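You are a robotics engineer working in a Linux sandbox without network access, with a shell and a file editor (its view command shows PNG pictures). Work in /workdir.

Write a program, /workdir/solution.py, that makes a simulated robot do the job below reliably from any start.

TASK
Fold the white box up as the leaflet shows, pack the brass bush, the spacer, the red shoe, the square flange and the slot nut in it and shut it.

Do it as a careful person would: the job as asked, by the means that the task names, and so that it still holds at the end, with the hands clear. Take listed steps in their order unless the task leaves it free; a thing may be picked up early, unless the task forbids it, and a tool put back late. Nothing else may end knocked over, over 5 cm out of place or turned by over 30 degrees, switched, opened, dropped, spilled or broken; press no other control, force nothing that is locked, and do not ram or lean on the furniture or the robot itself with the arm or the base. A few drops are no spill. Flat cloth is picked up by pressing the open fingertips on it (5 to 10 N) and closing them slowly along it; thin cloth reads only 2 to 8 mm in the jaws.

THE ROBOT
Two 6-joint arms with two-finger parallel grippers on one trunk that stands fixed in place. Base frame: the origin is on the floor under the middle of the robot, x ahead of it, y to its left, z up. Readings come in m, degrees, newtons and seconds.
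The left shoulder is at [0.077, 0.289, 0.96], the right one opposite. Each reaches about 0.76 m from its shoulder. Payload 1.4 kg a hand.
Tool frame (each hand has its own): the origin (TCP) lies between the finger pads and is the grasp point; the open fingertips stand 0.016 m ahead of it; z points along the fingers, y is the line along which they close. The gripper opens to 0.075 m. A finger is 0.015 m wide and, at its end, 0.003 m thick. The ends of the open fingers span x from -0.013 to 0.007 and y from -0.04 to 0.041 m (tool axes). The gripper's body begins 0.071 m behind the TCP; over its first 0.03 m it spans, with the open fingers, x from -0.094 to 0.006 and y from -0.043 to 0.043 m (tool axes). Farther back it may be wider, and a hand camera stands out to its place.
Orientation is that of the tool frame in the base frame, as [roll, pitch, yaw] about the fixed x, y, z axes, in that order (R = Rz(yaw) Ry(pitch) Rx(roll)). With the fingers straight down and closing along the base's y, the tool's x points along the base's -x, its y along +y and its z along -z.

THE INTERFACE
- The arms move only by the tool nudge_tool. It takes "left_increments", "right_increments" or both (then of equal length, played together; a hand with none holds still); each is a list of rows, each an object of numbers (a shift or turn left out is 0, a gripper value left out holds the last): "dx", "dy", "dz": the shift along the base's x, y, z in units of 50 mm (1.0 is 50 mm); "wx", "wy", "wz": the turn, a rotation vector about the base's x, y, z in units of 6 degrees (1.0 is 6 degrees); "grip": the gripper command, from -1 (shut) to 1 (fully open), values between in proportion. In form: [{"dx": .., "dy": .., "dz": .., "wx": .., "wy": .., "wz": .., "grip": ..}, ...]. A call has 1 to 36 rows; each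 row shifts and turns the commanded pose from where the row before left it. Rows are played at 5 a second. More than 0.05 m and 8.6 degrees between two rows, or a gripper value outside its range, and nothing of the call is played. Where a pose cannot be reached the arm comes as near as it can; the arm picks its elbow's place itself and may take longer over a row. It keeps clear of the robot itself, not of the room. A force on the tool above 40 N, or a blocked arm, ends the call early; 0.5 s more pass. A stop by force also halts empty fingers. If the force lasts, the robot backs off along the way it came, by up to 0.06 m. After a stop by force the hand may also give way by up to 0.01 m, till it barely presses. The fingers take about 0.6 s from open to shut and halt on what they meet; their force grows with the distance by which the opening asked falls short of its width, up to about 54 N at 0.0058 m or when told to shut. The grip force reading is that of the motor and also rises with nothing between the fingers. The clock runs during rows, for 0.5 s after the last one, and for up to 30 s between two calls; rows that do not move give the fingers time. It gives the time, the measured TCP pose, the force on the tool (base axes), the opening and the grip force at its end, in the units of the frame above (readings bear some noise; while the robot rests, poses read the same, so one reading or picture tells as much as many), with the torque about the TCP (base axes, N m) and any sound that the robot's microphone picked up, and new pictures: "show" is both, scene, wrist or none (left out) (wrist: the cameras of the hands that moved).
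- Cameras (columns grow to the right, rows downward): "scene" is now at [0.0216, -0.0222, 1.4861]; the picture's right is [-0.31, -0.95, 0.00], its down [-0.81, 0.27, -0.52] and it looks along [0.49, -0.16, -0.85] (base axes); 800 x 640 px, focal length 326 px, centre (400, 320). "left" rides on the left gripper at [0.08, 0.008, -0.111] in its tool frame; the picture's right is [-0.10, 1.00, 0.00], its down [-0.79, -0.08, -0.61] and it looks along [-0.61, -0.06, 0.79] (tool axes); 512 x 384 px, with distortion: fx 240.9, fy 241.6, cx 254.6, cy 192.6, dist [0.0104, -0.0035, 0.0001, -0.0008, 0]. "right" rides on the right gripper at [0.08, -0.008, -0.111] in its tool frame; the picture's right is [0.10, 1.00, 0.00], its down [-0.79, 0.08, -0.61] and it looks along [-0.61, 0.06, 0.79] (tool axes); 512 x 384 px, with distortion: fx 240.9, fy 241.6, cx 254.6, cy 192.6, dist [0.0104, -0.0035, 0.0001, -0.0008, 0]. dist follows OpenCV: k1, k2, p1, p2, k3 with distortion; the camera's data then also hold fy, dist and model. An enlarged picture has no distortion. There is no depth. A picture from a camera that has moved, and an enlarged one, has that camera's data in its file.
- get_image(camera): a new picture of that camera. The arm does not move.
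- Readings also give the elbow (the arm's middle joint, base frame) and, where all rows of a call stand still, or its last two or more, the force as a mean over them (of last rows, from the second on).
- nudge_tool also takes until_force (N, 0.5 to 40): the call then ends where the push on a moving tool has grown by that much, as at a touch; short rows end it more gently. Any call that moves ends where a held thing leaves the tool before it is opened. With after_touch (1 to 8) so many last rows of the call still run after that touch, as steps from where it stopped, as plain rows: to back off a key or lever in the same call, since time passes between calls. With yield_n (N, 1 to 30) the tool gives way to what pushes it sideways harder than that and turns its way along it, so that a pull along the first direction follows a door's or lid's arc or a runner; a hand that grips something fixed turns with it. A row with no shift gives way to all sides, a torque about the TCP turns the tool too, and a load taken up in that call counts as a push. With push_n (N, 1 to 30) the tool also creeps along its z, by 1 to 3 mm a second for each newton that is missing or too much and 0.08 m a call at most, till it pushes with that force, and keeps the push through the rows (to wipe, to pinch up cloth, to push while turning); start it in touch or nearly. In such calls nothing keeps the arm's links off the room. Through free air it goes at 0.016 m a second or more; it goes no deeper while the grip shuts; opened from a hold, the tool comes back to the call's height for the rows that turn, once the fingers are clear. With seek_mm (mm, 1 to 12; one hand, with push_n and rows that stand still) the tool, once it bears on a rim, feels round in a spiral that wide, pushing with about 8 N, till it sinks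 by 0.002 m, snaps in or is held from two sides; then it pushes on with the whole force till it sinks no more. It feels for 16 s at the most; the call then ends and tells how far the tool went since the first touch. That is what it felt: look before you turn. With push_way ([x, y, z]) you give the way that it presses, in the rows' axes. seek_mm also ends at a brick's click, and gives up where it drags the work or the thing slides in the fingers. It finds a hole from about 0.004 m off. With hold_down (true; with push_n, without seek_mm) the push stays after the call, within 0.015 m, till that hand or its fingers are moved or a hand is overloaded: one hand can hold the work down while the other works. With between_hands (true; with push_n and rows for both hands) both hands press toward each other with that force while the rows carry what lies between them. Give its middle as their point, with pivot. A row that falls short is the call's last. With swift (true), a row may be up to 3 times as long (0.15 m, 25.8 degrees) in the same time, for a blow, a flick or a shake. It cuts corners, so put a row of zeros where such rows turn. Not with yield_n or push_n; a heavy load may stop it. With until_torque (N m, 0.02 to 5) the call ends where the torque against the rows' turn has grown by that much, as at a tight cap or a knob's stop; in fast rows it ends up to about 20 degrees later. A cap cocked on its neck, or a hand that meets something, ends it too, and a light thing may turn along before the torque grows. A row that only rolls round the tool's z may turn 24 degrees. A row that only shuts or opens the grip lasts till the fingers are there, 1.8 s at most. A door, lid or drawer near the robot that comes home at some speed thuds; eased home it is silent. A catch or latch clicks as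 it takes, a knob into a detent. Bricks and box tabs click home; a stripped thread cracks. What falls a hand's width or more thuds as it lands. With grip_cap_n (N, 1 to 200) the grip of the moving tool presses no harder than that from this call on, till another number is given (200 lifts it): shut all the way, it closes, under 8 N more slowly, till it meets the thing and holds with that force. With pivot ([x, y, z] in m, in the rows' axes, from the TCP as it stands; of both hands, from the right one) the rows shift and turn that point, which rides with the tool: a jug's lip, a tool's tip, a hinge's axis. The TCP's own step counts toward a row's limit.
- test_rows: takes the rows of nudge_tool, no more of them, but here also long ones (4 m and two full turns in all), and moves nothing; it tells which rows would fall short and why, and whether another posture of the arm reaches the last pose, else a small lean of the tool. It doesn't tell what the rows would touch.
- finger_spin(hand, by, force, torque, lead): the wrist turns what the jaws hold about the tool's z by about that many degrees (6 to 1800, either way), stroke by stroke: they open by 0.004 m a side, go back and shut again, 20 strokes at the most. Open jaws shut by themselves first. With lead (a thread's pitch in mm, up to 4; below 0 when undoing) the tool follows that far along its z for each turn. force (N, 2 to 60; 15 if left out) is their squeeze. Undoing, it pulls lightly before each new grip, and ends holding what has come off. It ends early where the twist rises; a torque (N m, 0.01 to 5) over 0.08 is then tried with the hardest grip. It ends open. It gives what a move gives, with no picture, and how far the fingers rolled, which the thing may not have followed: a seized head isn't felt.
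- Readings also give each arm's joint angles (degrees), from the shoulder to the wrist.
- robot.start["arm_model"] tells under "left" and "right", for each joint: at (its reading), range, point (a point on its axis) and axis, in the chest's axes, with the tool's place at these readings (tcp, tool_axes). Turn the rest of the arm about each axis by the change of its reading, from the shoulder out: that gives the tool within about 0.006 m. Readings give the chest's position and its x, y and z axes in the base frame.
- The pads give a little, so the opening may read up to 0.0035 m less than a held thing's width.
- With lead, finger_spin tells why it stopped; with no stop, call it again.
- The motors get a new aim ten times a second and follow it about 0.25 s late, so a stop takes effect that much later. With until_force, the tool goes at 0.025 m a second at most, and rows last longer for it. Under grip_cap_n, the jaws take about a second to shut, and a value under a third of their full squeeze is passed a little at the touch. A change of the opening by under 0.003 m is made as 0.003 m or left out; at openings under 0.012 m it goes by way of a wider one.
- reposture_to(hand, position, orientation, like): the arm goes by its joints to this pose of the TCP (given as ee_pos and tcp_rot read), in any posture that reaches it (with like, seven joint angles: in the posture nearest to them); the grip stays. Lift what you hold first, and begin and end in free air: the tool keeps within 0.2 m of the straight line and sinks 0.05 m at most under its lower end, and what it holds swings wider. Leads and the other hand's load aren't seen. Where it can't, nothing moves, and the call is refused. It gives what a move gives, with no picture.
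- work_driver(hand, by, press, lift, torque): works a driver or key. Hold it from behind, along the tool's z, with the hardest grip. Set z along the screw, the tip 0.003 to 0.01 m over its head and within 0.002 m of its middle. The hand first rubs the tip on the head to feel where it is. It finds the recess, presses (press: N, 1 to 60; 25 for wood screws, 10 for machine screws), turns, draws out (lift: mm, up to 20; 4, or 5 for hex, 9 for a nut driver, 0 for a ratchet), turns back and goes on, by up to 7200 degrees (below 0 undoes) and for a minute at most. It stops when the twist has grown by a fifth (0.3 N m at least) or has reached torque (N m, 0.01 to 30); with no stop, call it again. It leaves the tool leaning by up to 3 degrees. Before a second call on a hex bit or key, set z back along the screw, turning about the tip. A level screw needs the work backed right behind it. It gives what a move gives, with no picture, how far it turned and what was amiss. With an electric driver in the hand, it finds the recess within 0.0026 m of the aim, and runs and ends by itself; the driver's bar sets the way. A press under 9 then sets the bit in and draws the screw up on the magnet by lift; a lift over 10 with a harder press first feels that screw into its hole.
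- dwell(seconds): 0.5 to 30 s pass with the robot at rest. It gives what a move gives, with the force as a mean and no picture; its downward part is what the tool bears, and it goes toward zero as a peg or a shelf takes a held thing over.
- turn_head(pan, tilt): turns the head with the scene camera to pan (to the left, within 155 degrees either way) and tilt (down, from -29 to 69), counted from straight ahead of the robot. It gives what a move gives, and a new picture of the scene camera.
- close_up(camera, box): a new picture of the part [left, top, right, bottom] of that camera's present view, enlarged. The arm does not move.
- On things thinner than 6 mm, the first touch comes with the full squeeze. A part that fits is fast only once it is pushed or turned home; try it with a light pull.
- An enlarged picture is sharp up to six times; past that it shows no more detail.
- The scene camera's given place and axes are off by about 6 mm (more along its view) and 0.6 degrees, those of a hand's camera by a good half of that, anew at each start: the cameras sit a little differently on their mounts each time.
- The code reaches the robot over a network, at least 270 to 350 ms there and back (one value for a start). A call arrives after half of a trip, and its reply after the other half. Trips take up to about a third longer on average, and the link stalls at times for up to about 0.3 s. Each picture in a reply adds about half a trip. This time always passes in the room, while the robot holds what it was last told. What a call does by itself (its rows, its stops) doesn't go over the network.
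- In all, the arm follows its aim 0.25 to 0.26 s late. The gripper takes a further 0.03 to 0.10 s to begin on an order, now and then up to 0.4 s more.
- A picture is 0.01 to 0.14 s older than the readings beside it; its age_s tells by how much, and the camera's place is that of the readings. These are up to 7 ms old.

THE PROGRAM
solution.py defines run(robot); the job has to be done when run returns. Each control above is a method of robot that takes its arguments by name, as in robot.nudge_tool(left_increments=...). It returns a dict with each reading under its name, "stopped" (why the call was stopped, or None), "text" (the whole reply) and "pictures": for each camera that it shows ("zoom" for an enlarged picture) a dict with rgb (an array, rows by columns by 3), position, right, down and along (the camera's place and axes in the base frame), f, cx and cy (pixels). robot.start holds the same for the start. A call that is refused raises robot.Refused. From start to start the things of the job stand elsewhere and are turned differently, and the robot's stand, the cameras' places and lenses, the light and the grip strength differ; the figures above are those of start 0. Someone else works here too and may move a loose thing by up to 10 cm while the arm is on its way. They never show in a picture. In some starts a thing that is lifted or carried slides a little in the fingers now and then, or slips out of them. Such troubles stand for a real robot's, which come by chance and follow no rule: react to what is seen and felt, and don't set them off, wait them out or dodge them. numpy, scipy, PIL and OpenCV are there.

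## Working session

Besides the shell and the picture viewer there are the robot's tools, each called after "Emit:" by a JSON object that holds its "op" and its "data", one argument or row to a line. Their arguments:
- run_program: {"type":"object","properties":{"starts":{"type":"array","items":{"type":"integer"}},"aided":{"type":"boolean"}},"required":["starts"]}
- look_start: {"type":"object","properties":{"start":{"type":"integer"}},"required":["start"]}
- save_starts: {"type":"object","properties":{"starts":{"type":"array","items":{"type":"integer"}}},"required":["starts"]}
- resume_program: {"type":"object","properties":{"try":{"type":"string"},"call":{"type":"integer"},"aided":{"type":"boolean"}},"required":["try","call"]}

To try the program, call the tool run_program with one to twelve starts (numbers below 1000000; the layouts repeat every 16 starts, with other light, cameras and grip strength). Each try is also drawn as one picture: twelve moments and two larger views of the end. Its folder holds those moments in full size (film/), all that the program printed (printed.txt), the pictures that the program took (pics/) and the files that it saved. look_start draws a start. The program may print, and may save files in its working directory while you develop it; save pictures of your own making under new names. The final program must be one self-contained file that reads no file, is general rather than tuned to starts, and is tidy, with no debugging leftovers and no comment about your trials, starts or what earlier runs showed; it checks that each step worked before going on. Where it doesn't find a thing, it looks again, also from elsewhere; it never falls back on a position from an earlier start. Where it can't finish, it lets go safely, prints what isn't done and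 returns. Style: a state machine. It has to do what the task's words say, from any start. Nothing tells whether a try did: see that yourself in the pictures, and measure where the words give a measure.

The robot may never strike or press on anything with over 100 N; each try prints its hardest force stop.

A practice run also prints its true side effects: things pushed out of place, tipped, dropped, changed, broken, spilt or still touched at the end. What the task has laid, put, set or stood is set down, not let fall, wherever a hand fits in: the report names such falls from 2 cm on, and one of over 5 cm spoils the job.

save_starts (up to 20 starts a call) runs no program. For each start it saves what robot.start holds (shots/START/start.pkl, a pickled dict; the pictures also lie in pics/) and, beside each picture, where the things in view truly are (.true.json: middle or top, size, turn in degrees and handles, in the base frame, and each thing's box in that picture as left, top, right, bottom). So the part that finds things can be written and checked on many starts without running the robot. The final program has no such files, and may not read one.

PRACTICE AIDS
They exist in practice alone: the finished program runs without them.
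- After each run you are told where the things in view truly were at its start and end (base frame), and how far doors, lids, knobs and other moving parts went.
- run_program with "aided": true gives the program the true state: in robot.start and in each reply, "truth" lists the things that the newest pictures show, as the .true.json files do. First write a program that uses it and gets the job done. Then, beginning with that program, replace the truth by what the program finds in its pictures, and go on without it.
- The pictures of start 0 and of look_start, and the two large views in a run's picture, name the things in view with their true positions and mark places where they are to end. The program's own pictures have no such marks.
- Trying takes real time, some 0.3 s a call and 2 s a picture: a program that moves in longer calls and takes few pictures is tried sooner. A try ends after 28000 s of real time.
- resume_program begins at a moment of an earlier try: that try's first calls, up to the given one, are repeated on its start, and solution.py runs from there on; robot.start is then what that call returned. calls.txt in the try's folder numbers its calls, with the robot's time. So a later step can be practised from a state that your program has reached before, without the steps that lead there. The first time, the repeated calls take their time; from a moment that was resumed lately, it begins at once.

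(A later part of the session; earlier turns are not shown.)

View /workdir/tmp/l.png

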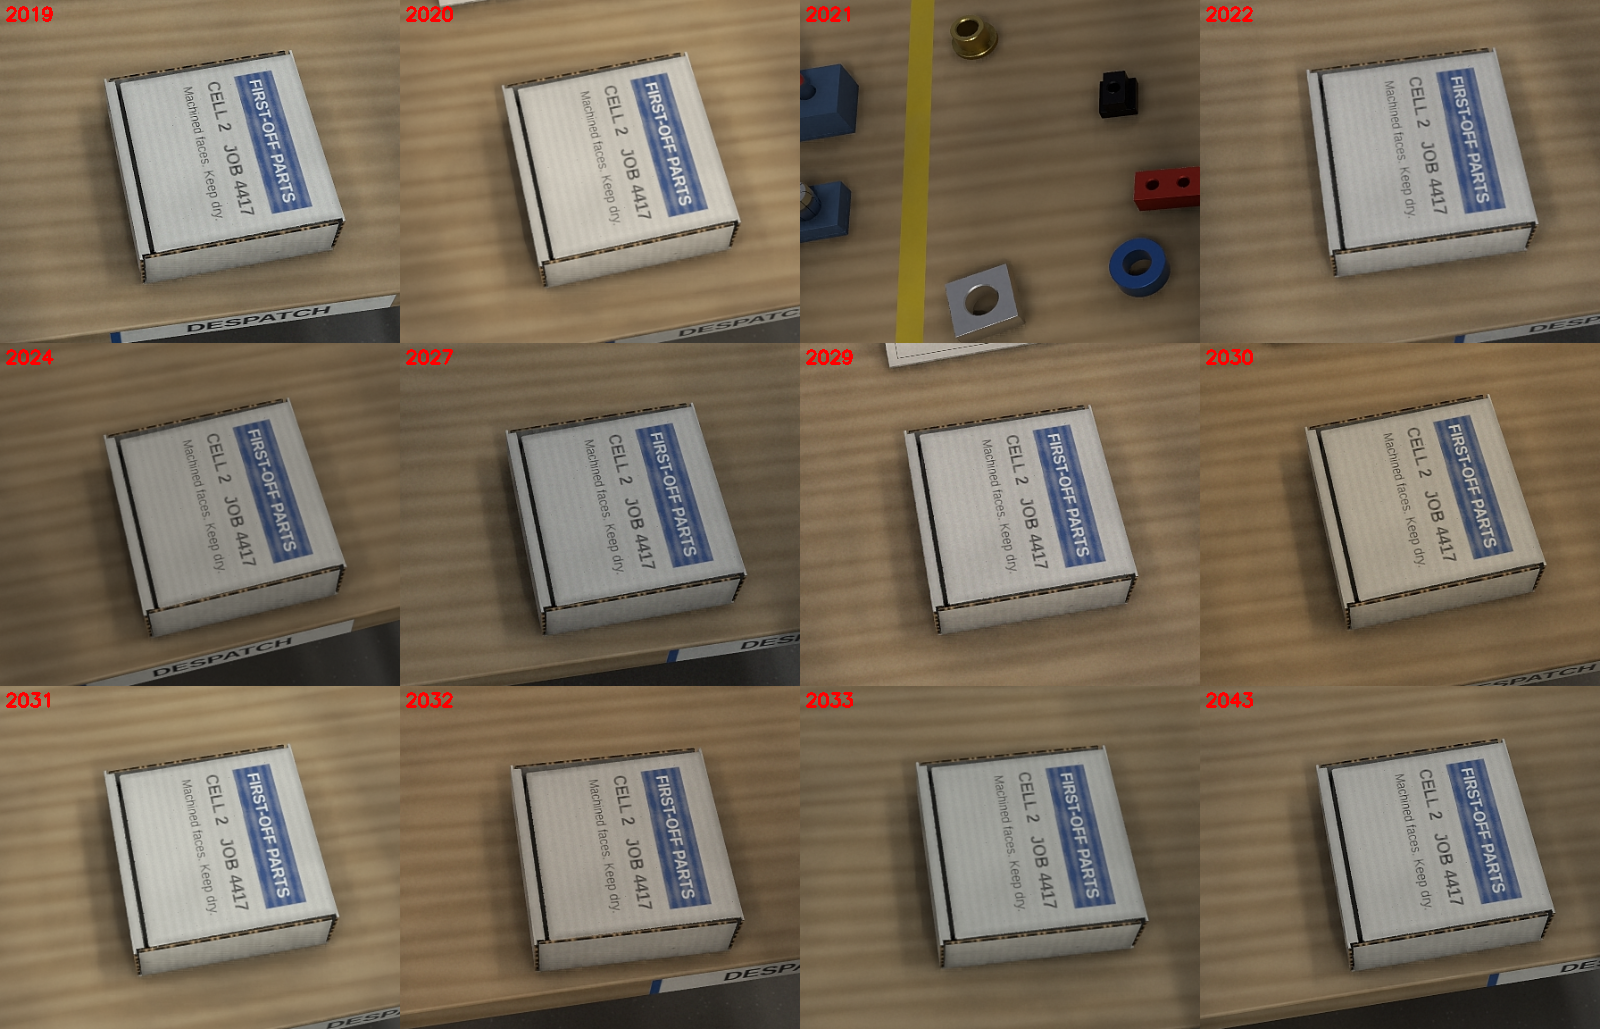

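```bash
cd /workdir/dev; cat src/e_job.py; ls ../runs/134_start2021/pics | grep png | tail -50
```

```text
# ------------------------------------------------------------------------------------------ skills

HANDY = 0.41  # how far ahead of the robot both arms work best on the box


class Hands(Eyes):
    """What the hands can do to the box and the parts."""

    def __init__(self, robot):
        super().__init__(robot)
        self.carried = self.goal = None
        self.measured = self.latched = self.erected = self.filled = self.pressed = False
        self.unsettled = set()  # parts that were lifted and not set down by hand
        self.tries = Counter()  # tries at each part since it was last set down

    def off_place(self, slack):
        """Whether the box has to be moved; the farther out its goal is, the less it may stand beyond it."""
        x, y, _ = self.box.origin - self.goal.origin
        beyond = np.interp(self.goal.origin[0], (HANDY, HANDY + 0.03), (0.015, 0.009))
        errors = -x / 0.008, x / beyond, abs(y) / 0.015, abs(self.box.yaw - self.goal.yaw) / 4
        return max(errors) > slack or self.awkward

    def posture(self, arm, options, needs):
        """The first of the options for which the arm easily reaches all ways that needs(option) gives."""
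        margins = []
        for option in options:
            margins.append(arm.margin(needs(option)))
            if margins[-1] > 12:
                return option
        if max(margins) < 0:
            raise self.out_of_reach(arm)
        return options[int(np.argmax(margins))]

    def inward(self, arm, lean):
        """Jaws across the box, fingers leaning from the arm's own end of the box toward its middle."""
        own = Y if arm is self.left else -Y
        return tilt(-own, lean) @ hanging(own)

    def approach(self, arm, way, flap=None):
        """Travels to a way over the box and looks at the box from there."""
        self.travel(arm, way, rest=2, grip_cap_n=200)
        self.locate_by(arm, flap)

    def calibrate(self, arm, spots):
        """Learns the arm's errors from hand camera pictures of the blank, taken at (x, y, z, orientation)."""
        for *point, R in spots:
            way = self.box.way(vec(*point), R, fingertip(R), gap=OPEN)
            if arm.margin([way]) > 3:
                self.travel(arm, way, rest=2)
                self.check_hand(arm)
        self.park(arm)

    def touch(self, arm, way, heights, y=0.0, ground=CARD):
        """Lowers a fingertip through heights to the ground, till the arm bears on it; learns the height there."""
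        step = arm.give(way(ground), 7)
        depths = 1.6 * step - 1.5 + np.clip(step, 1.2, 3) * np.arange(6)
        ways = [way(height) for height in (*heights, *np.arange(heights[-1] - 4, ground - depths[0], -4))]
        for depth in depths:
            self.move(arm, [*ways, way(ground - depth)], rest=1)
            ways = []
            if arm.effort()[2] < -10 * arm.vigour:
                return arm.feel(self.table + ground / 1000, y)
        raise Setback(f"the {arm.name} hand does not find the card")

    def hold(self, arm, x, y, push=18):
        """Pins the card to the table with the shut fingers."""
        def way(R, height, push=0):
            return self.box.way(vec(x, y, height), R, fingertip(R), -push * Z, 0)

        options = [tilt(X, ahead) @ self.inward(arm, lean) for lean in (43, 35) for ahead in (0, 12, 24)]
        R = self.posture(arm, options, lambda R: [way(R, 0), way(R, 90)])
        self.approach(arm, way(R, 90))
        deep = CARD - max(arm.give(way(R, CARD), 9), 4)
        self.move(arm, [way(R, height) for height in (15, *np.arange(8, deep, -4), deep, deep)]
                  + [way(R, CARD - 1, push)])
        if push > 10:
            arm.feel(self.table + CARD / 1000)

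    def clamp(self):
        """Holds the box by pinching the front wall with the left hand, one finger standing on the floor."""
        def way(R, height, gap, push=0):
            return self.box.way(vec(0, 78, height), R, fingertip(R), -push * Z, gap)

        arm = self.left
        R = self.posture(arm, [ahead(lean) for lean in (18, 26, 34)], lambda R: [way(R, 0, 0), way(R, 90, 0)])
        self.approach(arm, way(R, 90, 36))
        self.move(arm, [way(R, 35, 36), way(R, 30, 24), way(R, 8, 24), way(R, 6, 0)], rest=4, grip_cap_n=10)
        if not 6 < arm.gap < 14:
            raise Setback("the front wall is not in the jaws")
        self.move(arm, [way(R, 5, 0, 3), way(R, 5, 0, 15)])

    def unclamp(self):
        arm = self.left
        self.move(arm, [Way(arm.aim.p + 0.002 * Z, arm.aim.R, gap) for gap in (0, 0, 24)], rest=3)
        steps = vec(0, 2, 56), vec(0, 110, 85)
        self.move(arm, [Way(arm.aim.p + self.box.R @ step / 1000, arm.aim.R) for step in steps], grip_cap_n=200)

    def drag(self, pivot, shift, spin):
        """Draws the blank along with the right fingertips: by a shift, and by a turn about one of its points."""
        def way(R, share, height=CARD - 0.3, push=0, pull=0):
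            box, soon = (self.box.moved(pivot, part * shift, part * spin) for part in (share, share + 0.01))
            spot = vec(0, -240 if spin else -100, height)
            force = pull * unit(soon.place(spot) - box.place(spot)) @ box.R - push * Z
            return box.way(spot, R, fingertip(R), force, 0)

        arm = self.right
        options = [turn(Z, heading) @ ahead(lean) for lean in (0, 14, 28) for heading in (0, 25, -25)]
        R = self.posture(arm, options, lambda R: [way(R, share, height) for share in (0, 1) for height in (0, 70)])
        self.travel(arm, way(R, 0, 70))
        self.touch(arm, functools.partial(way, R, 0), (15, 8))
        self.move(arm, [way(R, 0, push=15)] + [way(R, share, push=15, pull=8) for share in np.linspace(0, 1, 9)],
                  step=10, rest=2)
        self.move(arm, [way(R, 1, push=15)], rest=1)
        self.box = self.box.moved(pivot, shift, spin)
        self.rise(arm, 70)

    def rocking(self, flap, R, behind, rock, gap, push=17, height=CARD - 0.3, jaws=None, brace=0):
        """The way at which one finger stands behind a crease and the hand is rocked so that the other is lifted."""
        rocked, foot = tilt(flap.out, rock) @ R, flap.hinge * (1, 1, 0) - behind * flap.out + height * Z
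        tip = fingertip(rocked, -np.sign(R[:, 1] @ flap.out) * gap / 2)
        return self.box.way(foot, rocked, tip, -push * Z - brace * flap.out, jaws)

    def curl(self, arm, flap, R, angle):
        """Bends a flap farther with one hand, by one stroke; true if the jaws were felt to hold it to the end.

        One finger stands on the card behind the crease and the other is drawn against the flap. The hand
        rocks on the standing finger, which lifts the flap by its edge. A flap that is steep enough slides
        on the finger, and the closing jaws take it over.
        """
        length, flat = flap.length, angle < 15
        outer = np.sign(R[:, 1] @ flap.out)
        overhangs = self.box.place(flap.hinge + length * flap.out)[0] < self.edge - 0.005
        rock = min(angle - 55, 12) if angle > 55 else -6 if overhangs else -4
        behind = min(OPEN * cos(rock) - 6 - length * cos(angle), flap.room)
        way = functools.partial(self.rocking, flap, R, behind)
        most = min(40, 30 + 2 * angle, np.degrees(np.arcsin(min((length - 14) / behind, 1))))
        most = next((rock for rock in np.arange(most, 14, -3) if arm.margin([way(rock, 60), way(rock, 30)]) > 2), 14)
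        self.touch(arm, lambda height: way(rock, OPEN, 0, height, OPEN), (length * sin(angle) + 25, 14, 8),
                   -outer * OPEN / 2)
        self.move(arm, [way(rock, OPEN)], rest=1)
        foot, free = (self.box.local(arm.finger(side * OPEN / 2)) for side in (-outer, outer))
        rock, behind = max(rock, np.degrees((free - foot)[2] / OPEN)) + 0.5, (flap.hinge - foot) @ flap.out
        push = 17 + np.clip(arm.give(way(rock, OPEN), 10) - 5, 0, 4)
        way = functools.partial(self.rocking, flap, R, behind, brace=flap.brace, push=push)
        contact, least = length * sin(angle - rock) - behind * sin(rock), max(behind - length + 12, 16)
        touch = min(behind * cos(rock) + length * cos(angle - rock), OPEN)
        held = False
        with contextlib.suppress(Slip):
            self.move(arm, [way(rock, touch)] * 3 + [way(rock, touch, jaws=touch - (7 if angle < 45 else 3))], rest=3,
                      grip_cap_n=11 if flat or angle > 35 and flap.brace > 1 else 8)
            if flat and arm.squeeze < 2.5:
                raise Slip("the fingers slide on the card")
            span = arm.gap - length * cos(angle - rock) if angle < 45 else behind
            rocks = np.linspace(rock, most, 8)[1:]
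            lifts = np.minimum((contact + span * sin(rocks)) / length, 1)
            gaps = np.maximum(span * cos(rocks) + length * np.sqrt(1 - lifts ** 2), least)
            stroke = list(zip(rocks, gaps))
            if lifts[-1] > 0.85:
                stroke += [(most, gap) for gap in np.linspace(gaps[-1], least, 5)[1:]]
            stroke = stroke[:1] + [(rock, gap) for rock, gap in stroke[1:] if flap.press
                                   or gap > span * cos(rock) + length * cos(flap.peak - rock)]
            rock, gap = stroke[-1]
            self.move(arm, [way(*step, jaws=step[1] - 6) for step in stroke], rest=1, holding=True)
            held = arm.squeeze > 2.5
            if flap.press and not flap.brace > 1 and behind > 2 - length * cos(flap.peak) and arm.gap < least + 6:
                point = flap.hinge + (length - 12) * (cos(flap.peak) * flap.out + sin(flap.peak) * Z) + CARD / 2 * Z
                self.move(arm, [self.box.way(point, R, fingertip(R, outer * gap / 2), -flap.press * Z)],
                          rest=2, swing=5)
                self.move(arm, [way(rock, gap, push=10, brace=0)], swing=5)
        way = functools.partial(way, brace=0)
        self.move(arm, [way(rock, opening, push=8, jaws=opening) for opening in np.arange(OPEN, arm.gap - 1, -12)[::-1]]
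                  + [way(rock, OPEN, push=0, jaws=OPEN), way(rock / 2, OPEN, push=0, height=length + 10)],
                  grip_cap_n=200)
        return held

    def sweep(self, arm, flap, R, first):
        """Takes a flap whose edge is up over to its peak with one finger: first by its edge, then by its back."""
        out, length, hand = flap.out, flap.length, tilt(flap.out, -8) @ R
        under, start = np.clip(length * sin(first) - 4, 3, 14), max(first - 10, 0)

        def way(angle, push=0, clear=0, height=0):
            along, behind = cos(angle) * out + sin(angle) * Z, sin(angle) * out - cos(angle) * Z
            point = flap.hinge + length * along - under * Z if angle < 90 else (
                flap.hinge + (length - np.interp(angle, (100, 150), (13, 7))) * along)
            against = out if angle < 90 else behind
            point = np.maximum(point + CARD / 2 * behind + clear * against, (-np.inf, -np.inf, -1.5)) + height * Z
            return self.box.way(point, hand, fingertip(hand, np.sign(R[:, 1] @ out) * OPEN / 2), -push * against, OPEN)

        self.move(arm, [way(start, 0, 6 + first / 8, height) for height in (35, 9, 1.5, 0)])
        self.move(arm, [way(angle, 6 if 35 < angle < 75 else 5) for angle in (start, *np.arange(start, flap.peak, 10))],
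                  step=15, rest=1)
        self.move(arm, [way(flap.peak, flap.press)], rest=2)
        self.move(arm, [way(angle, 0, 4) for angle in np.linspace(flap.peak - 10, set_after(flap.peak) - 15, 6)])
        self.rise(arm, 50)

    def knead(self, x, pin, last):
        """Takes the inner wall up by its edge and pushes it over, from close to its crease, to the angle last.

        The left fingers, shut and slanted, work at x, while the right hand pins the card at y = pin.
        Pushed from so close, the lower of the top strip's two creases gives way even if it is the stiffer one.
        """
        def way(base, point, slant, force):
            R = tilt(-Y, slant) @ base
            return self.box.way(flap.hinge + x * X + point, R, fingertip(R, -3), force, 0)

        def by_edge(base, angle, push=0, clear=0, height=0):
            slant, under = np.interp(angle, (10, 45), (22, 45)), np.interp(angle, (0, 40), (3, 8))
            y, z = flap.length * cos(angle) - under * sin(slant - 15), flap.length * sin(angle) - under
            low = 6 * sin(slant) - CARD / 2
            return way(base, vec(0, y + 2 + clear, max(z, low) + height), slant, -push * (Y + (z < low) * Z))

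        def by_back(base, angle, push=0, clear=0):
            along, behind = cos(angle) * Y + sin(angle) * Z, sin(angle) * Y - cos(angle) * Z
            return way(base, np.interp(angle, (50, 145), (16, 19)) * along + CARD / 2 * behind + clear * Y, 45,
                       -push * behind)

        arm, flap = self.left, FLAPS["top"]
        start = np.clip(self.box.slope("top") - 12, 0, 40)
        base = self.posture(arm, [ahead(lean) for lean in (15, 22, 8, 30)],
                            lambda R: [by_edge(R, 0, 0, 8, 70), by_edge(R, 0), by_back(R, last)])
        self.travel(arm, by_edge(base, start, 0, 20, 70))
        self.rise(self.right, 80)
        self.hold(self.right, 0, pin, 20)
        self.approach(arm, by_edge(base, start, 0, 8, 70))
        if start < 8:
            self.touch(arm, lambda height: by_edge(base, 0, 0, 8, height), (35, 14, 8), 3, 0)
        else:
            self.move(arm, [by_edge(base, start, 0, 8, height) for height in (35, 9, 0)])
        self.move(arm, [by_edge(base, angle, 5) for angle in (start, start, start, *np.arange(start, 46, 7))], step=15)
        self.move(arm, [by_back(base, angle, np.interp(angle, (35, 60), (5, 12)))
                        for angle in np.linspace(35, last, last // 9)], step=10, rest=2)
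        self.move(arm, [by_back(base, angle, 0, 2) for angle in np.linspace(last - 10, 30, 6)]
                  + [by_back(base, 30, 0, 22)])
        self.rise(arm, 55)

    def bend(self, arm, name, stroke, options, done, once=False):
        """Works on a flap, stroke by stroke, until done() holds or, with once, until one stroke has held.

        The hand's view cannot call off the first stroke.
        """
        def way(R, rock, height):
            return self.box.way(flap.hinge + height * Z, tilt(flap.out, rock) @ R, fingertip(R), gap=OPEN)

        flap = FLAPS[name]
        R = self.posture(arm, options, lambda R: [way(R, -8, 0), way(R, 26, 15)])
        due, held = not done(), False
        for _ in range(9):
            self.approach(arm, arm.above(way(R, 0, 0), 75), name)
            if self.off_place(3):
                raise Setback("the box has left its place")
            if done() and not due or once and held:
                return
            due, held = False, stroke(arm, flap, R, self.box.slope(name))
        raise Setback(f"the {name} does not stay bent")

    def is_set(self, name, slack=0):
        """Whether a flap keeps the angle that it needs; of a side, the ears must have given way as well."""
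        ears = [abs(self.box.angles[f"{name} {end} ear"]) for end in ("front", "back") if name in SIDES]
        return self.box.slope(name) > FLAPS[name].enough - slack and (not ears or max(ears) > 27 - slack)

    def fold_ear(self, arm, side, end, peak):
        """Takes an ear round, first with the outer finger, then with the inner one, and pinches it against its side."""
        name, lean = f"{side} {end} ear", self.box.angles[side]
        outward, hinge, flat = PANELS[side].out, PANELS[name].hinge, PANELS[name].out
        root = hinge + 16 * (cos(lean) * outward + sin(lean) * Z)
        inward = cos(lean) * Z - sin(lean) * outward

        def way(R, angle, finger, clear=0, height=0, radius=37):
            along, behind = cos(angle) * flat + sin(angle) * inward, sin(angle) * flat - cos(angle) * inward
            point, gap = root + radius * along + (clear + 3 + 4 * sin(angle)) * behind, 50 if finger > 0 else 70
            point[2] = root[2] + height
            return self.box.way(point, R, fingertip(R, finger * np.sign(R[:, 1] @ outward) * gap / 2), gap=gap)

        def pinch(R, gap):
            return self.box.way(root - 34 * flat - max(gap - 6, 0) / 2 * outward, R, fingertip(R), gap=gap)

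        def upright(R, height, away=0):
            point = height * Z + (85 + away) * outward + 45 * flat
            return self.box.way(point, R, fingertip(R, np.sign(R[:, 1] @ outward) * 35), gap=70)

        first = self.box.angles[name]
        options = [tilt(-outward, tip) @ self.inward(arm, lean) for tip in (6, 0, -6, 12) for lean in (40, 30, 45)]
        R = self.posture(arm, options, lambda R: [way(R, first, 1, 18, 65), way(R, first, 1, 18), pinch(R, 0),
                                                  way(R, 15, -1, radius=70), way(R, 140, -1), way(R, 90, -1, 10, 65)])
        self.approach(arm, way(R, first, 1, 18, 65))
        self.move(arm, [way(R, first, 1, 18)] * 2 + [way(R, angle, 1) for angle in np.linspace(first, 105, 9)]
                  + [way(R, 70, 1), way(R, 20, 1, radius=70)], step=15)
        self.move(arm, [way(R, 15, -1, radius=70)] + [way(R, angle, -1) for angle in range(35, 141, 15)], step=15)
        self.move(arm, [pinch(R, CARD + 40 * np.tan(np.radians(180 - peak)))], rest=4)
        self.move(arm, [way(R, angle, -1) for angle in (140, 130, 115, 95, 75)])
        self.rise(arm, 55)
        if not self.latched:
            self.move(arm, [upright(R, 71, 25), upright(R, 36, 25), upright(R, 36), upright(R, 36), upright(R, 36, 25)])
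            self.rise(arm, 45)
        self.expect(**{name: set_after(peak)})

    def lift_lid(self):
        """Lifts the lid by its far wing, so that a finger can get under it."""
        def way(R, angle, gap, height=0):
            along, up = sin(angle) * Z - cos(angle) * Y, cos(angle) * Z + sin(angle) * Y
            return self.box.way(PANELS["back"].hinge + 79 * X + 150 * along + 22 * up + height * Z,
                                R, vec(0, 0, 8), gap=gap)

        arm, first = self.right, self.box.angles["back"]
        options = [tilt(X, tip) @ self.inward(arm, lean) for tip in (5, 10) for lean in (10, 0, 20)]
        R = self.posture(arm, options, lambda R: [way(R, 0, 30), way(R, 0, 30, 70), way(R, 65, 30), way(R, 65, 30, 50)])
        self.approach(arm, way(R, first, 30, 70))
        self.move(arm, [way(R, first, 30)] * 2 + [way(R, first, 0)], rest=5, grip_cap_n=8)
        self.move(arm, [way(R, angle, None) for angle in np.arange(first + 5, 70, 6)], step=15, rest=1)
        self.move(arm, [way(R, angle, None) for angle in range(60, 30, -6)] + [way(R, 32, 30)] * 3,
                  step=15, grip_cap_n=200)
        self.rise(arm, 90)
        self.park(arm)
        self.expect(back=18, lid=6)
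        self.locate()

    def on_lid(self, R, swing, reach, gap=0, push=0, away=0, backing=0):
        """The way at which the right hand's front finger pushes the lid, which has swung up this far with the back."""
        along, behind, back = turn(-X, swing) @ -Y, turn(-X, swing) @ -Z, min(swing, 90)
        edge = PANELS["back"].hinge + WALL * (sin(back) * Z - cos(back) * Y) + LID * along + 2 * behind
        point = edge - (LID - reach) * turn(-X, max(swing, 73)) @ -Y - away * Y
        point[2] = max(point[2], 8)
        way = self.box.way(point, R, fingertip(R, gap / 2 + 2), -push * behind, gap)
        return way._replace(load=way.load + self.box.way(point, R, fingertip(R, -gap / 2), backing * Y).load)

    def stand_lid(self, R):
        """Gets the right fingers under the edge of the lifted lid and pushes it a little past upright."""
        rest = min(self.box.slope("back"), 140)
        start = self.on_lid(R, rest, 118, away=30)
        arc = [self.on_lid(R, swing, 118, push=int(swing > 90)) for swing in np.arange(rest, 101, 6)]
        self.travel(self.right, self.right.above(start, 70))
        self.move(self.right, [start, *arc], step=15, rest=1)

    def route(self, name, targets, fits):
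        """An arm and a grip that can take a part to the first possible of the targets, or None.

        A target is a place and the headings that the hand may have there; fits(spot) tells where the part may stand.
        Square grips that leave the joints room come first; after repeated failures other grips take their turn.
        """
        part, spot, edges = PARTS[name], self.parts[name], self.box.edges()
        others = np.vstack([self.box.place(edges[edges[:, 2] > 8]), vec(self.edge, self.line, self.table) + NEIGHBOURS,
                            *(crown(other, at) for other, at in self.parts.items() if other != name)])

        def best(arm, place, headings, lean, gap, room):
            """The heading that leaves the hand and the joints the most room, and how many degrees the joints have."""
            options = [(0, 0, None)]
            for heading in headings:
                way = grip(place, heading, lean, min(gap, OPEN))
                spare = min(clearance(way, others) - room, 8)
                margin = arm.margin([way, arm.above(way, 70)]) if spare > 0 and arm.margin([way]) > 3 else 0
                if margin > 3:
                    options.append((min(spare, margin - 3), margin, heading))
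            return max(options)[:0:-1]

        takings, ways_across = [], (0,) if part.round else (0, 90)
        for lean, across, arm in itertools.product((21, 28, 35, 41, 47, 51), ways_across, self.arms):
            ray = spot.p - arm.points[0]
            radial = np.degrees(np.arctan2(ray[1], ray[0]))
            square = radial + wrap(spot.yaw + across - radial, 180)
            choices = [radial + vec(0, 25, -25, 50, -50, 75, -75)] if part.round else [
                square + vec(0, 180, -180), square + vec(15, -15)]
            for askew, headings in enumerate(choices):
                heading, margin = best(arm, spot.p, headings, lean, part.span(across) + 22, 2)
                if margin:
                    takings.append(((margin < 12) + (lean > 50) + 2 * askew, arm, lean, across, heading))
        takings = deque(sorted(takings, key=lambda taking: taking[0]))
        takings.rotate(-2 * max(self.tries[name] - 1, 0))
        for (place, headings), (_, arm, lean, across, heading) in itertools.product(targets, takings):
            fitting = [final for final in headings if fits(Spot(place, final - across))]
            final, margin = best(arm, place, fitting, lean, part.span(across) + 8, -1)
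            if margin:
                return arm, lean, across, heading, place, final
        return None

    def transfer(self, name, targets, fits):
        """Moves a part to one of the targets; false if none can be reached."""
        route = self.route(name, targets, fits)
        if not route:
            return False
        arm, lean, across, heading, place, final = route
        part, before = PARTS[name], self.parts[name]
        self.tries[name] += 1
        wide = min(part.span(across) + 22, OPEN)
        self.travel(arm, arm.above(grip(before.p, heading, lean, wide), 70), rest=2, grip_cap_n=200)
        for height in (28, 0):
            spot = self.find_part(name, arm, 0.012 + 0.004 * self.tries[name])
            taking = grip(spot.p, heading + (0 if part.round else wrap(spot.yaw - before.yaw, 90)), lean, wide)
            self.move(arm, [arm.above(taking, height + 25), arm.above(taking, height)], step=15, rest=2)
        self.move(arm, [taking._replace(gap=0)], rest=4)
        if arm.gap < 10:
            raise Setback(f"the {name} is not in the jaws")
        self.carried = arm, taking._replace(gap=None)
        self.unsettled.add(name)
        self.move(arm, [arm.above(self.carried[1], 64)], holding=True)
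        laying = grip(place, final, lean, None)
        self.travel(arm, arm.above(laying, 64), holding=True)
        self.set_down(arm, laying)
        self.parts[name] = Spot(place, final - across)
        self.unsettled.remove(name)
        del self.tries[name]
        return True

    def set_down(self, arm, way):
        self.move(arm, [arm.above(way, 30), arm.above(way, -1)], step=15, rest=2, holding=True)
        self.carried = None
        self.move(arm, [arm.aim._replace(gap=arm.gap + 10)], rest=3)
        self.rise(arm, 70)

    def let_go(self):
        """Puts back a part that is still in the jaws, opens the hands and lifts them clear."""
        if self.carried:
            (arm, way), self.carried = self.carried, None
            if arm.gap > 10:
                self.rise(arm, max(1000 * (way.p - arm.aim.p)[2] + 64, 5))
                self.travel(arm, arm.above(way, 64))
                self.set_down(arm, way)
        for arm in sorted(self.arms, key=lambda arm: -arm.aim.p[2]):
            height = 1000 * (arm.aim.p[2] - self.table)
            if height < 150:
                self.move(arm, [arm.aim._replace(gap=arm.gap + 30 * (arm.gap > 1), load=np.zeros(6))],
                          rest=2, grip_cap_n=200)
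                self.rise(arm, max(120 - height, 40))

    def packed(self, name, spot=None, slack=0):
        """Whether a part lies in the box and leaves room for the wings and the tuck."""
        outline = self.box.local(crown(name, spot or self.parts[name]))[:, :2]
        return np.all(np.abs(outline + (0, 7)) < vec(75, 70) + slack)

    def roomy(self, name, room):
        """A test of whether a part, at a spot, stays some millimetres clear of the other parts."""
        others = [(crown(other, spot) @ CIRCLE.T).max(0) for other, spot in self.parts.items() if other != name]
        return lambda spot: ((crown(name, spot) @ CIRCLE.T).min(0) - others).max(1).min() > room / 1000

    def lay_in(self, name, reach):
        """Moves a part to the nearest free place within reach (mm) of its own in the box; false if there is none."""
        def fits(spot):
            return self.packed(name, spot, -4) and roomy(spot)

        part, box, roomy = PARTS[name], self.box, self.roomy(name, 3)
        shifts = sorted(grid((-96, 97), (-96, 97), CARD, 4 if reach < 20 else 8), key=np.linalg.norm)
        places = (box.place((*part.slot, 0) + shift) for shift in shifts if np.linalg.norm(shift) < reach)
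        free = (place for place in places if fits(Spot(place, box.yaw)) or fits(Spot(place, box.yaw + 90)))
        headings = box.yaw + (vec(0, 12, -12) if part.round else vec(0)) + vec(0, -90)[:, None] * (reach > 20)
        return self.transfer(name, [(place, np.unique(headings)) for place in itertools.islice(free, 30)], fits)

    def set_aside(self, name, places):
        """Moves a part to the first of the places that has room for it; false if it cannot be done."""
        return self.transfer(name, [(place, (0, -20, 20, -40)) for place in places], self.roomy(name, 8))
297_zoom.png
298_zoom.png
301_right.png
304_left.png
312_left.png
317_right.png
320_left.png
328_left.png
333_right.png
336_left.png
345_zoom.png
346_zoom.png
347_zoom.png
350_right.png
353_left.png
361_zoom.png
362_zoom.png
363_zoom.png
366_right.png
370_zoom.png
371_zoom.png
372_zoom.png
374_right.png
378_zoom.png
379_zoom.png
380_zoom.png
382_right.png
387_zoom.png
388_zoom.png
389_zoom.png
391_right.png
395_zoom.png
396_zoom.png
397_zoom.png
399_right.png
403_zoom.png
404_zoom.png
405_zoom.png
408_right.png
412_zoom.png
413_zoom.png
414_zoom.png
416_right.png
420_zoom.png
421_zoom.png
422_zoom.png
424_right.png
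428_zoom.png
429_zoom.png
430_zoom.png
```

```bash
cd /workdir/dev; cat src/f_job.py
```

```text
# ------------------------------------------------------------------------------------------ states

class Job(Hands):
    """The states of the job. Each does one step and returns the next state."""

    def survey(self):
        """Finds the blank, the free part of the table and the parts, and picks where to work."""
        for arm in self.arms:
            self.park(arm)
        self.find_blank()
        self.find_line()
        x, y = np.clip(HANDY, self.edge + 0.088, self.edge + 0.18), min(-0.11, self.line - 0.26)
        self.goal = Box(x, y, 2, self.table)
        self.calibrate(self.right, [(x, y, 110, turn(Z, heading) @ ahead(lean)) for x, y, heading, lean in (
            (-60, -120, 0, 0), (-60, -60, 50, 15), (-90, -40, -30, 15))])
        level = self.box.R.T
        self.calibrate(self.left, [(x, y, 120, level @ turn(Z, heading) @ ahead(lean)) for x, y, heading, lean in (
            (-30, 260, -80, 10), (-90, 190, -45, 20), (-20, 180, -70, 35), (-130, 150, -15, 25))])
        return self.inspect

    def inspect(self):
        """Looks at the box and the parts with the arms out of the way, and picks the step that is due."""
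        for arm in self.arms:
            self.park(arm)
        self.locate()
        bent = self.box.angles
        swing, self.latched = self.box.slope("back"), self.latched and bent["front"] > 70
        if not self.latched:
            self.find_parts()
            if self.in_the_way():
                return self.make_room
            if self.off_place(1 if bent["far"] < 25 else 1.6):
                return self.place_blank
            steps = ((self.measured, self.measure),
                     (all(self.is_set(side, 6) for side in SIDES), self.fold_sides),
                     (min(bent["far front ear"], bent["near front ear"]) > 65, self.fold_front_ears),
                     (self.is_set("top"), self.crease_top),
                     (bent["front"] > 7, self.raise_front),
                     (False, self.roll_front))
        elif swing < 15:
            steps = ((not self.off_place(1.6), self.place_blank),
                     (min(bent["far back ear"], bent["near back ear"]) > 76, self.fold_back_ears),
                     (all(self.is_set(name, 3) for name in LID_FLAPS), self.fold_lid_flaps),
                     (False, self.raise_back))
        else:
            steps = ((self.erected, self.raise_back),
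                     (self.filled and swing > 60, self.pack),
                     (swing > 166 and min(bent[name] for name in LID_FLAPS) > 65, self.shut),
                     (self.pressed and swing > 174, self.press_lid))
        return next((state for done, state in steps if not done), None)

    def in_the_way(self):
        """The parts that stand where the blank or the hands will be; none is in the way in the far left corner."""
        places = {name: 1000 * (spot.p - self.goal.origin) for name, spot in self.parts.items()}
        return sorted((name for name, (x, y, _) in places.items() if y < (140 if x > 200 else 232)),
                      key=lambda name: (self.tries[name] // 2, -places[name][1]))

    def make_room(self):
        """Sets a part aside that stands where the blank is to be folded."""
        rows = np.arange(self.goal.origin[1] + 0.245, self.line - 0.01, 0.075)[:2]
        places = [vec(x, y, self.table) for y in rows for x in self.edge + 0.036 + 0.012 * np.arange(26)]
        places.sort(key=lambda place: abs(place[0] - 0.42) + place[1])
        if not any(self.set_aside(name, places) for name in self.in_the_way()):
            raise Setback(f"no hand can move the {self.in_the_way()[0]} aside")
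        return self.inspect

    def place_blank(self):
        """Drags the blank to where both arms reach it, or turns it there about a pinned point."""
        if self.awkward:
            self.goal = self.goal.changed((np.clip(HANDY - self.goal.origin[0], -0.004, 0.004), 0, 0))
            self.awkward = False
        pivot = vec(0, 60 if self.box.angles["front"] < 45 else 15, 0)
        shift, spin = self.goal.place(pivot) - self.box.place(pivot), self.goal.yaw - self.box.yaw
        if np.linalg.norm(shift) > 0.02 or abs(spin) < 3:
            self.drag(pivot, shift, 0)
        else:
            self.hold(self.left, *pivot[:2], 4)
            self.drag(pivot, 0 * shift, spin)
            self.rise(self.left, 80)
        return self.inspect

    def measure(self):
        """Learns the errors of both arms in the postures in which they will work."""
        right, left = (functools.partial(self.inward, arm) for arm in (self.right, self.left))
        self.calibrate(self.right, [
            (0, -230, 90, right(0)), (-90, -200, 80, tilt(-X, 10) @ right(5)), (-90, -60, 110, right(20)),
            (90, -60, 110, tilt(X, 12) @ right(25)), (0, -270, 90, tilt(Y, 15) @ ahead(15))])
        self.calibrate(self.left, [
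            (-40, 140, 110, tilt(-Y, 10) @ ahead(15)), (-90, 130, 100, left(10)), (0, 100, 110, left(25)),
            (90, 110, 110, tilt(X, 20) @ left(25)), (0, 80, 100, tilt(-Y, 35) @ ahead(15)),
            (-60, 40, 100, turn(Z, 40) @ left(25)), (0, 150, 80, ahead(25))])
        self.measured = True
        return self.inspect

    def fold_sides(self):
        """Curls both sides up, then presses them flat, so that they spring back to upright."""
        arm = self.right
        for side in SIDES:
            self.bend(arm, side, self.curl, [self.inward(arm, lean) for lean in (10, 20, 0, 28)],
                      lambda: self.box.angles[side] > 58)
        self.park(arm)
        self.hold(self.left, 0, 66)
        for side in SIDES:
            self.bend(arm, side, self.sweep, [self.inward(arm, lean) for lean in (28, 20, 38)],
                      lambda: self.is_set(side))
        self.rise(self.left, 80)
        return self.inspect

    def fold_front_ears(self):
        self.hold(self.right, 0, -60)
        for side in SIDES:
            if self.box.angles[side + " front ear"] < 70:
                self.fold_ear(self.left, side, "front", 152)
        self.rise(self.right, 80)
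        return self.inspect

    def crease_top(self):
        """Curls the edge of the inner wall off the table, and by it folds the inner wall over onto the front wall."""
        least = min(self.box.slope("top") + 3, 10)
        self.hold(self.right, 0, -66)
        self.bend(self.left, "top", self.curl, [ahead(lean) for lean in (15, 22, 30, 38)],
                  lambda: self.box.slope("top") > least, once=True)
        self.knead(35, 113, 88)
        self.expect(top=30, inner=10)
        self.locate_by(self.left, "top")
        if self.box.slope("top") < 24:
            raise Setback("the inner wall has not come up")
        self.knead(0, -45, 145)
        self.rise(self.right, 80)
        self.expect(top=68, inner=10)
        return self.inspect

    def raise_front(self):
        """Lifts the front wall by the inner wall, so that a finger can get under it."""
        def way(option, front, gap, clear=0, pull=0):
            base, share = option
            lean = min(self.box.slope("top"), 74) - 90 + share * front
            R = tilt(Y, lean) @ base
            foot = PANELS["front"].hinge + WALL * (cos(front) * Y + sin(front) * Z)
            return self.box.way(foot + (28 + clear) * (cos(lean) * Z - sin(lean) * Y), R, fingertip(R),
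                                pull * (cos(front) * Z - sin(front) * Y), gap)

        arm = self.left
        self.hold(self.right, 0, -32)
        options = [(ahead(lean), share) for share in (0.8, 0.6, 0.4) for lean in (18, 26, 34)]
        option = self.posture(arm, options,
                              lambda option: [way(option, 0, 40, 60), way(option, 0, 40), way(option, 48, 40)])
        self.approach(arm, way(option, 0, 40, 60))
        self.move(arm, [way(option, 0, 40), way(option, 0, 0)], rest=4, grip_cap_n=20)
        self.move(arm, [way(option, front, None, pull=2) for front in (10, 20, 30, 40, 48)], rest=2)
        self.move(arm, [way(option, 35, None), way(option, 22, None)] + [way(option, 22, 40)] * 3
                  + [way(option, 22, 40, 45)], grip_cap_n=200)
        self.rise(arm, 25)
        self.rise(self.right, 80)
        self.expect(front=20)
        return self.inspect

    def roll_front(self):
        """Pushes the front wall up, rolls the inner wall down over the ears and squeezes its tabs into the slots."""
        def way(base, y, height, gap, push=4, slant=45, down=0, jaws=None):
            R = tilt(-Y, slant) @ base
            return self.box.way(vec(0, y, height), R, fingertip(R, gap / 2), -push * Y - down * Z,
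                                gap if jaws is None else jaws)

        arm = self.left
        self.hold(self.right, 0, -60)
        base = self.posture(arm, [ahead(lean) for lean in (10, 18, 26, 34)], lambda R: [
            way(R, 130, 3, OPEN), way(R, 81, 38, OPEN), way(R, 83, 5, 10, slant=0), way(R, 83, 80, 30, slant=0)])
        self.approach(arm, way(base, 150, 75, OPEN, 0))
        self.move(arm, [way(base, y, height, OPEN, push) for y, height, push in (
            (146, 12, 0), (143, 1, 0), (127, 1, 1), (118, 5, 4), (110, 16, 4), (102, 26, 4), (92, 32, 4), (81, 35, 4))],
            step=15, rest=2)
        if self.box.local(arm.finger(OPEN / 2))[1] > 102:
            raise Setback("the front wall has not come up")
        self.move(arm, [way(base, 82, 35, gap, 3) for gap in (66, 58, 50, 43)])
        self.move(arm, [way(base, 83, height, gap, 3, slant, down) for slant, gap, height, down in (
            (33, 39, 31, 1), (20, 36, 26, 3), (10, 33, 22, 6), (0, 30, 17, 10))], swing=5)
        self.move(arm, [way(base, 83, 17, gap, 1, 0, 7) for gap in (26, 26, 25)])
        heard = self.clicks
        for cap in (6, 4, 8):
            self.move(arm, [way(base, 84, 13, 24, 0, 0)] * 2 + [way(base, 83, 14, 10, 0, -2, jaws=0)],
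                      rest=4, grip_cap_n=200)
            self.move(arm, [way(base, 83, 11, 10, 0, 0, 8, jaws=0)], rest=5, grip_cap_n=cap)
            if self.clicks > heard:
                break
        else:
            self.move(arm, [way(base, 90, 25, gap, 0, 0) for gap in (24, 50, OPEN, OPEN)], grip_cap_n=200)
            self.rise(arm, 80)
            raise Setback("the tabs have not clicked home")
        self.latched = True
        self.expect(front=90, top=85, inner=94, far=90, near=90, **{side + " front ear": 90 for side in SIDES})
        self.move(arm, [way(base, 90, 25, 24, 0, 0)], grip_cap_n=200)
        self.rise(arm, 80)
        self.rise(self.right, 80)
        return self.inspect

    def fold_back_ears(self):
        self.clamp()
        for side in SIDES:
            if self.box.angles[side + " back ear"] < 80:
                self.fold_ear(self.right, side, "back", 156)
        self.unclamp()
        return self.inspect

    def fold_lid_flaps(self):
        """Sets the wings so far in that they enter by themselves; the tuck keeps its spring, which holds the lid."""
        name = next(name for name in LID_FLAPS if not self.is_set(name))
        options = [ahead(lean) for lean in (10, 18, 26)] if name == "tuck" else [
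            self.inward(self.right, lean) for lean in (0, 10, -10, 20)]
        self.bend(self.right, name, self.curl, options, lambda: self.is_set(name))
        return self.inspect

    def raise_back(self):
        """Stands the back wall up, first by the lid and then from behind. Let go, it springs half way back."""
        arm = self.right
        self.clamp()
        if self.box.slope("back") < 15:
            self.lift_lid()
        R = self.posture(arm, [tilt(Y, 34) @ ahead(lean) for lean in (10, 0, 20, 30)],
                         lambda R: [self.on_lid(R, 20, 118), self.on_lid(R, 89, 118), self.on_lid(R, 90, -10)])
        self.stand_lid(R)
        self.move(arm, [self.on_lid(R, swing, reach, push=push) for swing, reach, push in (
            (98, 60, 1), (94, 10, 2), (90, -10, 3), (90, -10, 6))], step=15, rest=3)
        self.move(arm, [self.on_lid(R, 90, 10)] + [self.on_lid(R, swing, 118) for swing in range(90, 35, -6)]
                  + [self.on_lid(R, 36, 118, away=30)], step=15)
        self.rise(arm, 70)
        self.unclamp()
        self.erected = True
        self.expect(back=42, lid=4)
        return self.inspect

    def pack(self):
        """Lays one more part in the box.

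        One that no hand can bring to its place is first fetched nearer; one that fails twice lets the others go first.
        """
        def fetch(name):
            away = min(np.linalg.norm(self.parts[name].p - place) for place in relay)
            return away > 0.02 and self.set_aside(name, relay)

        def astray(name):
            return np.linalg.norm(self.box.local(self.parts[name].p)[:2] - PARTS[name].slot) > 10

        self.find_parts()
        relay = [self.box.place(vec(x, y, 0)) for y in (160, 200) for x in (-20, 30, -50)]
        for name in sorted(PARTS, key=lambda name: self.tries[name] // 2):
            if name in self.unsettled or not self.packed(name):
                if self.lay_in(name, 7) or not self.packed(name, slack=12) and fetch(name) or self.lay_in(name, 130):
                    return self.inspect
        self.filled = all(self.packed(name, slack=9) for name in PARTS)
        if self.filled:
            return self.shut
        if any(self.lay_in(name, 7) for name in filter(self.packed, PARTS) if astray(name)):
            return self.inspect
        raise Setback("no hand can bring the remaining parts into the box")

    def shut(self):
        """Takes the lid over until the wings are in, and holds it with one right finger, the other behind the box.

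        Until the lid is nearly down it is pushed far from its crease, where the box does not slide away.
        """
        arm, rest, self.pressed = self.right, min(self.box.slope("back"), 140), False
        R, flat = self.posture(arm, [[tilt(Y, slant) @ ahead(lean) for slant in (34, 16)] for lean in (10, 0, 20, 30)],
                               lambda option: [self.on_lid(option[0], swing, 118) for swing in (rest, 89, 157)]
                               + [self.on_lid(option[1], 157, 62, OPEN)])
        if rest < 100:
            self.clamp()
        self.stand_lid(R)
        if rest < 100:
            self.unclamp()
        self.move(arm, [self.on_lid(R, swing, 118, push=1) for swing in np.arange(157, max(rest, 100), -5)[::-1]],
                  step=15)
        self.move(arm, [self.on_lid(flat, 157, 62, gap, 2) for gap in (0, 15, 30, 45, 60, OPEN, OPEN)], step=10, rest=2)
        self.expect(back=90, lid=63, **{side + " back ear": 90 for side in SIDES})
        self.locate()
        self.move(arm, [self.on_lid(R, 155, 66, OPEN, 2)], step=10, swing=4, rest=2)
        self.locate()
        return self.tuck_in

    def tuck_in(self):
        """The left fingers fold the tuck down by its edge and guide it in, while the right hand presses the lid."""
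        def guide(R, y, z, push=0):
            return self.box.way(vec(0, y, z), R, fingertip(R, -3), -push * Y, 0)

        def straddle(swing, push, backing):
            return self.on_lid(tilt(Y, 0.8 * (155 - swing)) @ base, swing, 67 + 0.15 * (swing - 155),
                               OPEN, push, 0, backing)

        arm, swing, base = self.left, np.clip(self.box.slope("back"), 146, 160), self.box.R.T @ self.right.aim.R
        crease = PANELS["back"].hinge + WALL * Z + LID * turn(-X, swing) @ -Y
        slopes = np.linspace(swing + self.box.angles["tuck"], 275, 7)
        path = [crease + FLAPS["tuck"].length * turn(-X, slope) @ -Y - 13 * Z for slope in slopes]
        R = self.posture(arm, [tilt(-Y, 25) @ ahead(lean) for lean in (18, 26, 34)],
                         lambda R: [guide(R, 120, 110), guide(R, 60, 55)])
        self.travel(arm, guide(R, path[0][1] + 25, path[0][2]))
        self.move(arm, [guide(R, y, z, push) for (_, y, z), push in zip(path, np.linspace(0, 3, 7))], step=8, rest=2,
                  along=[straddle(swing + 3, push, push - 1) for push in np.linspace(2, 3.5, 7)])
        self.move(arm, [guide(R, y, z, 3) for y, z in ((58, 64), (61, 60), (64, 59), (69, 59))], step=8, rest=2,
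                  along=[straddle(swing, 6, 2.5) for swing in (163, 167, 171, 174)])
        self.move(arm, [guide(R, 78, 60), guide(R, 95, 66)], along=[straddle(174, 4, 1), straddle(175, 4, 0)])
        self.move(self.right, [straddle(180, 5, 0)], rest=3)
        self.rise(self.right, 60)
        self.rise(arm, 60)
        self.expect(back=88, lid=92, tuck=88)
        return self.inspect

    def press_lid(self):
        """Presses the lid down until it is level with the front wall, on which the other finger comes to stand."""
        def way(R, height, push=0):
            return self.box.way(vec(0, 76, height), R, fingertip(R, 15), -push * Z, 30)

        arm, top = self.left, WALL + CARD
        R = self.posture(arm, [tilt(Y, 3) @ ahead(lean) for lean in (18, 26, 34, 42)],
                         lambda R: [way(R, top), way(R, top + 55)])
        self.travel(arm, way(R, top + 55), grip_cap_n=200)
        self.move(arm, [way(R, top + height) for height in (24, 16, 8, 4, 0, -3)] + [way(R, top - 1, 10)], rest=4)
        self.pressed = self.box.local(arm.finger(15))[2] < top + 6
        self.rise(arm, 55)
        if not self.pressed:
            raise Setback("the lid does not go down")
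        self.expect(back=88, lid=92)
        return self.inspect

    def recover(self):
        self.let_go()
        return self.inspect if self.goal else self.survey

    def give_up(self):
        """Lets go, takes the hands clear and tells what is not done."""
        for step in (self.let_go, *(functools.partial(self.park, arm) for arm in self.arms)):
            with contextlib.suppress(*TROUBLES):
                step()
        folding = [] if self.latched else ["folding the box up"]
        packing = [f"packing the {name}" for name in PARTS if folding or not self.packed(name, slack=9)]
        print("Not done:", ", ".join([*folding, *packing, "shutting the box"]))


# What a state may end with and still be tried again: a setback, or a reckoning that an odd picture has upset.
TROUBLES = Setback, ArithmeticError, LookupError, ValueError, cv2.error

# How often a state may be entered before the job is given up; 8 times if it is not named.
PATIENCE = {"inspect": 100, "recover": 24, "make_room": 16, "pack": 24, "place_blank": 12, "fold_lid_flaps": 12}


def run(robot):
    job, visits = Job(robot), Counter()
    state = job.survey
    while state:
        visits[state.__name__] += 1
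        if visits[state.__name__] > PATIENCE.get(state.__name__, 8):
            state = job.give_up
        try:
            state = state()
        except TROUBLES as trouble:
            print(f"{state.__name__}: {trouble}")
            state = job.recover
```

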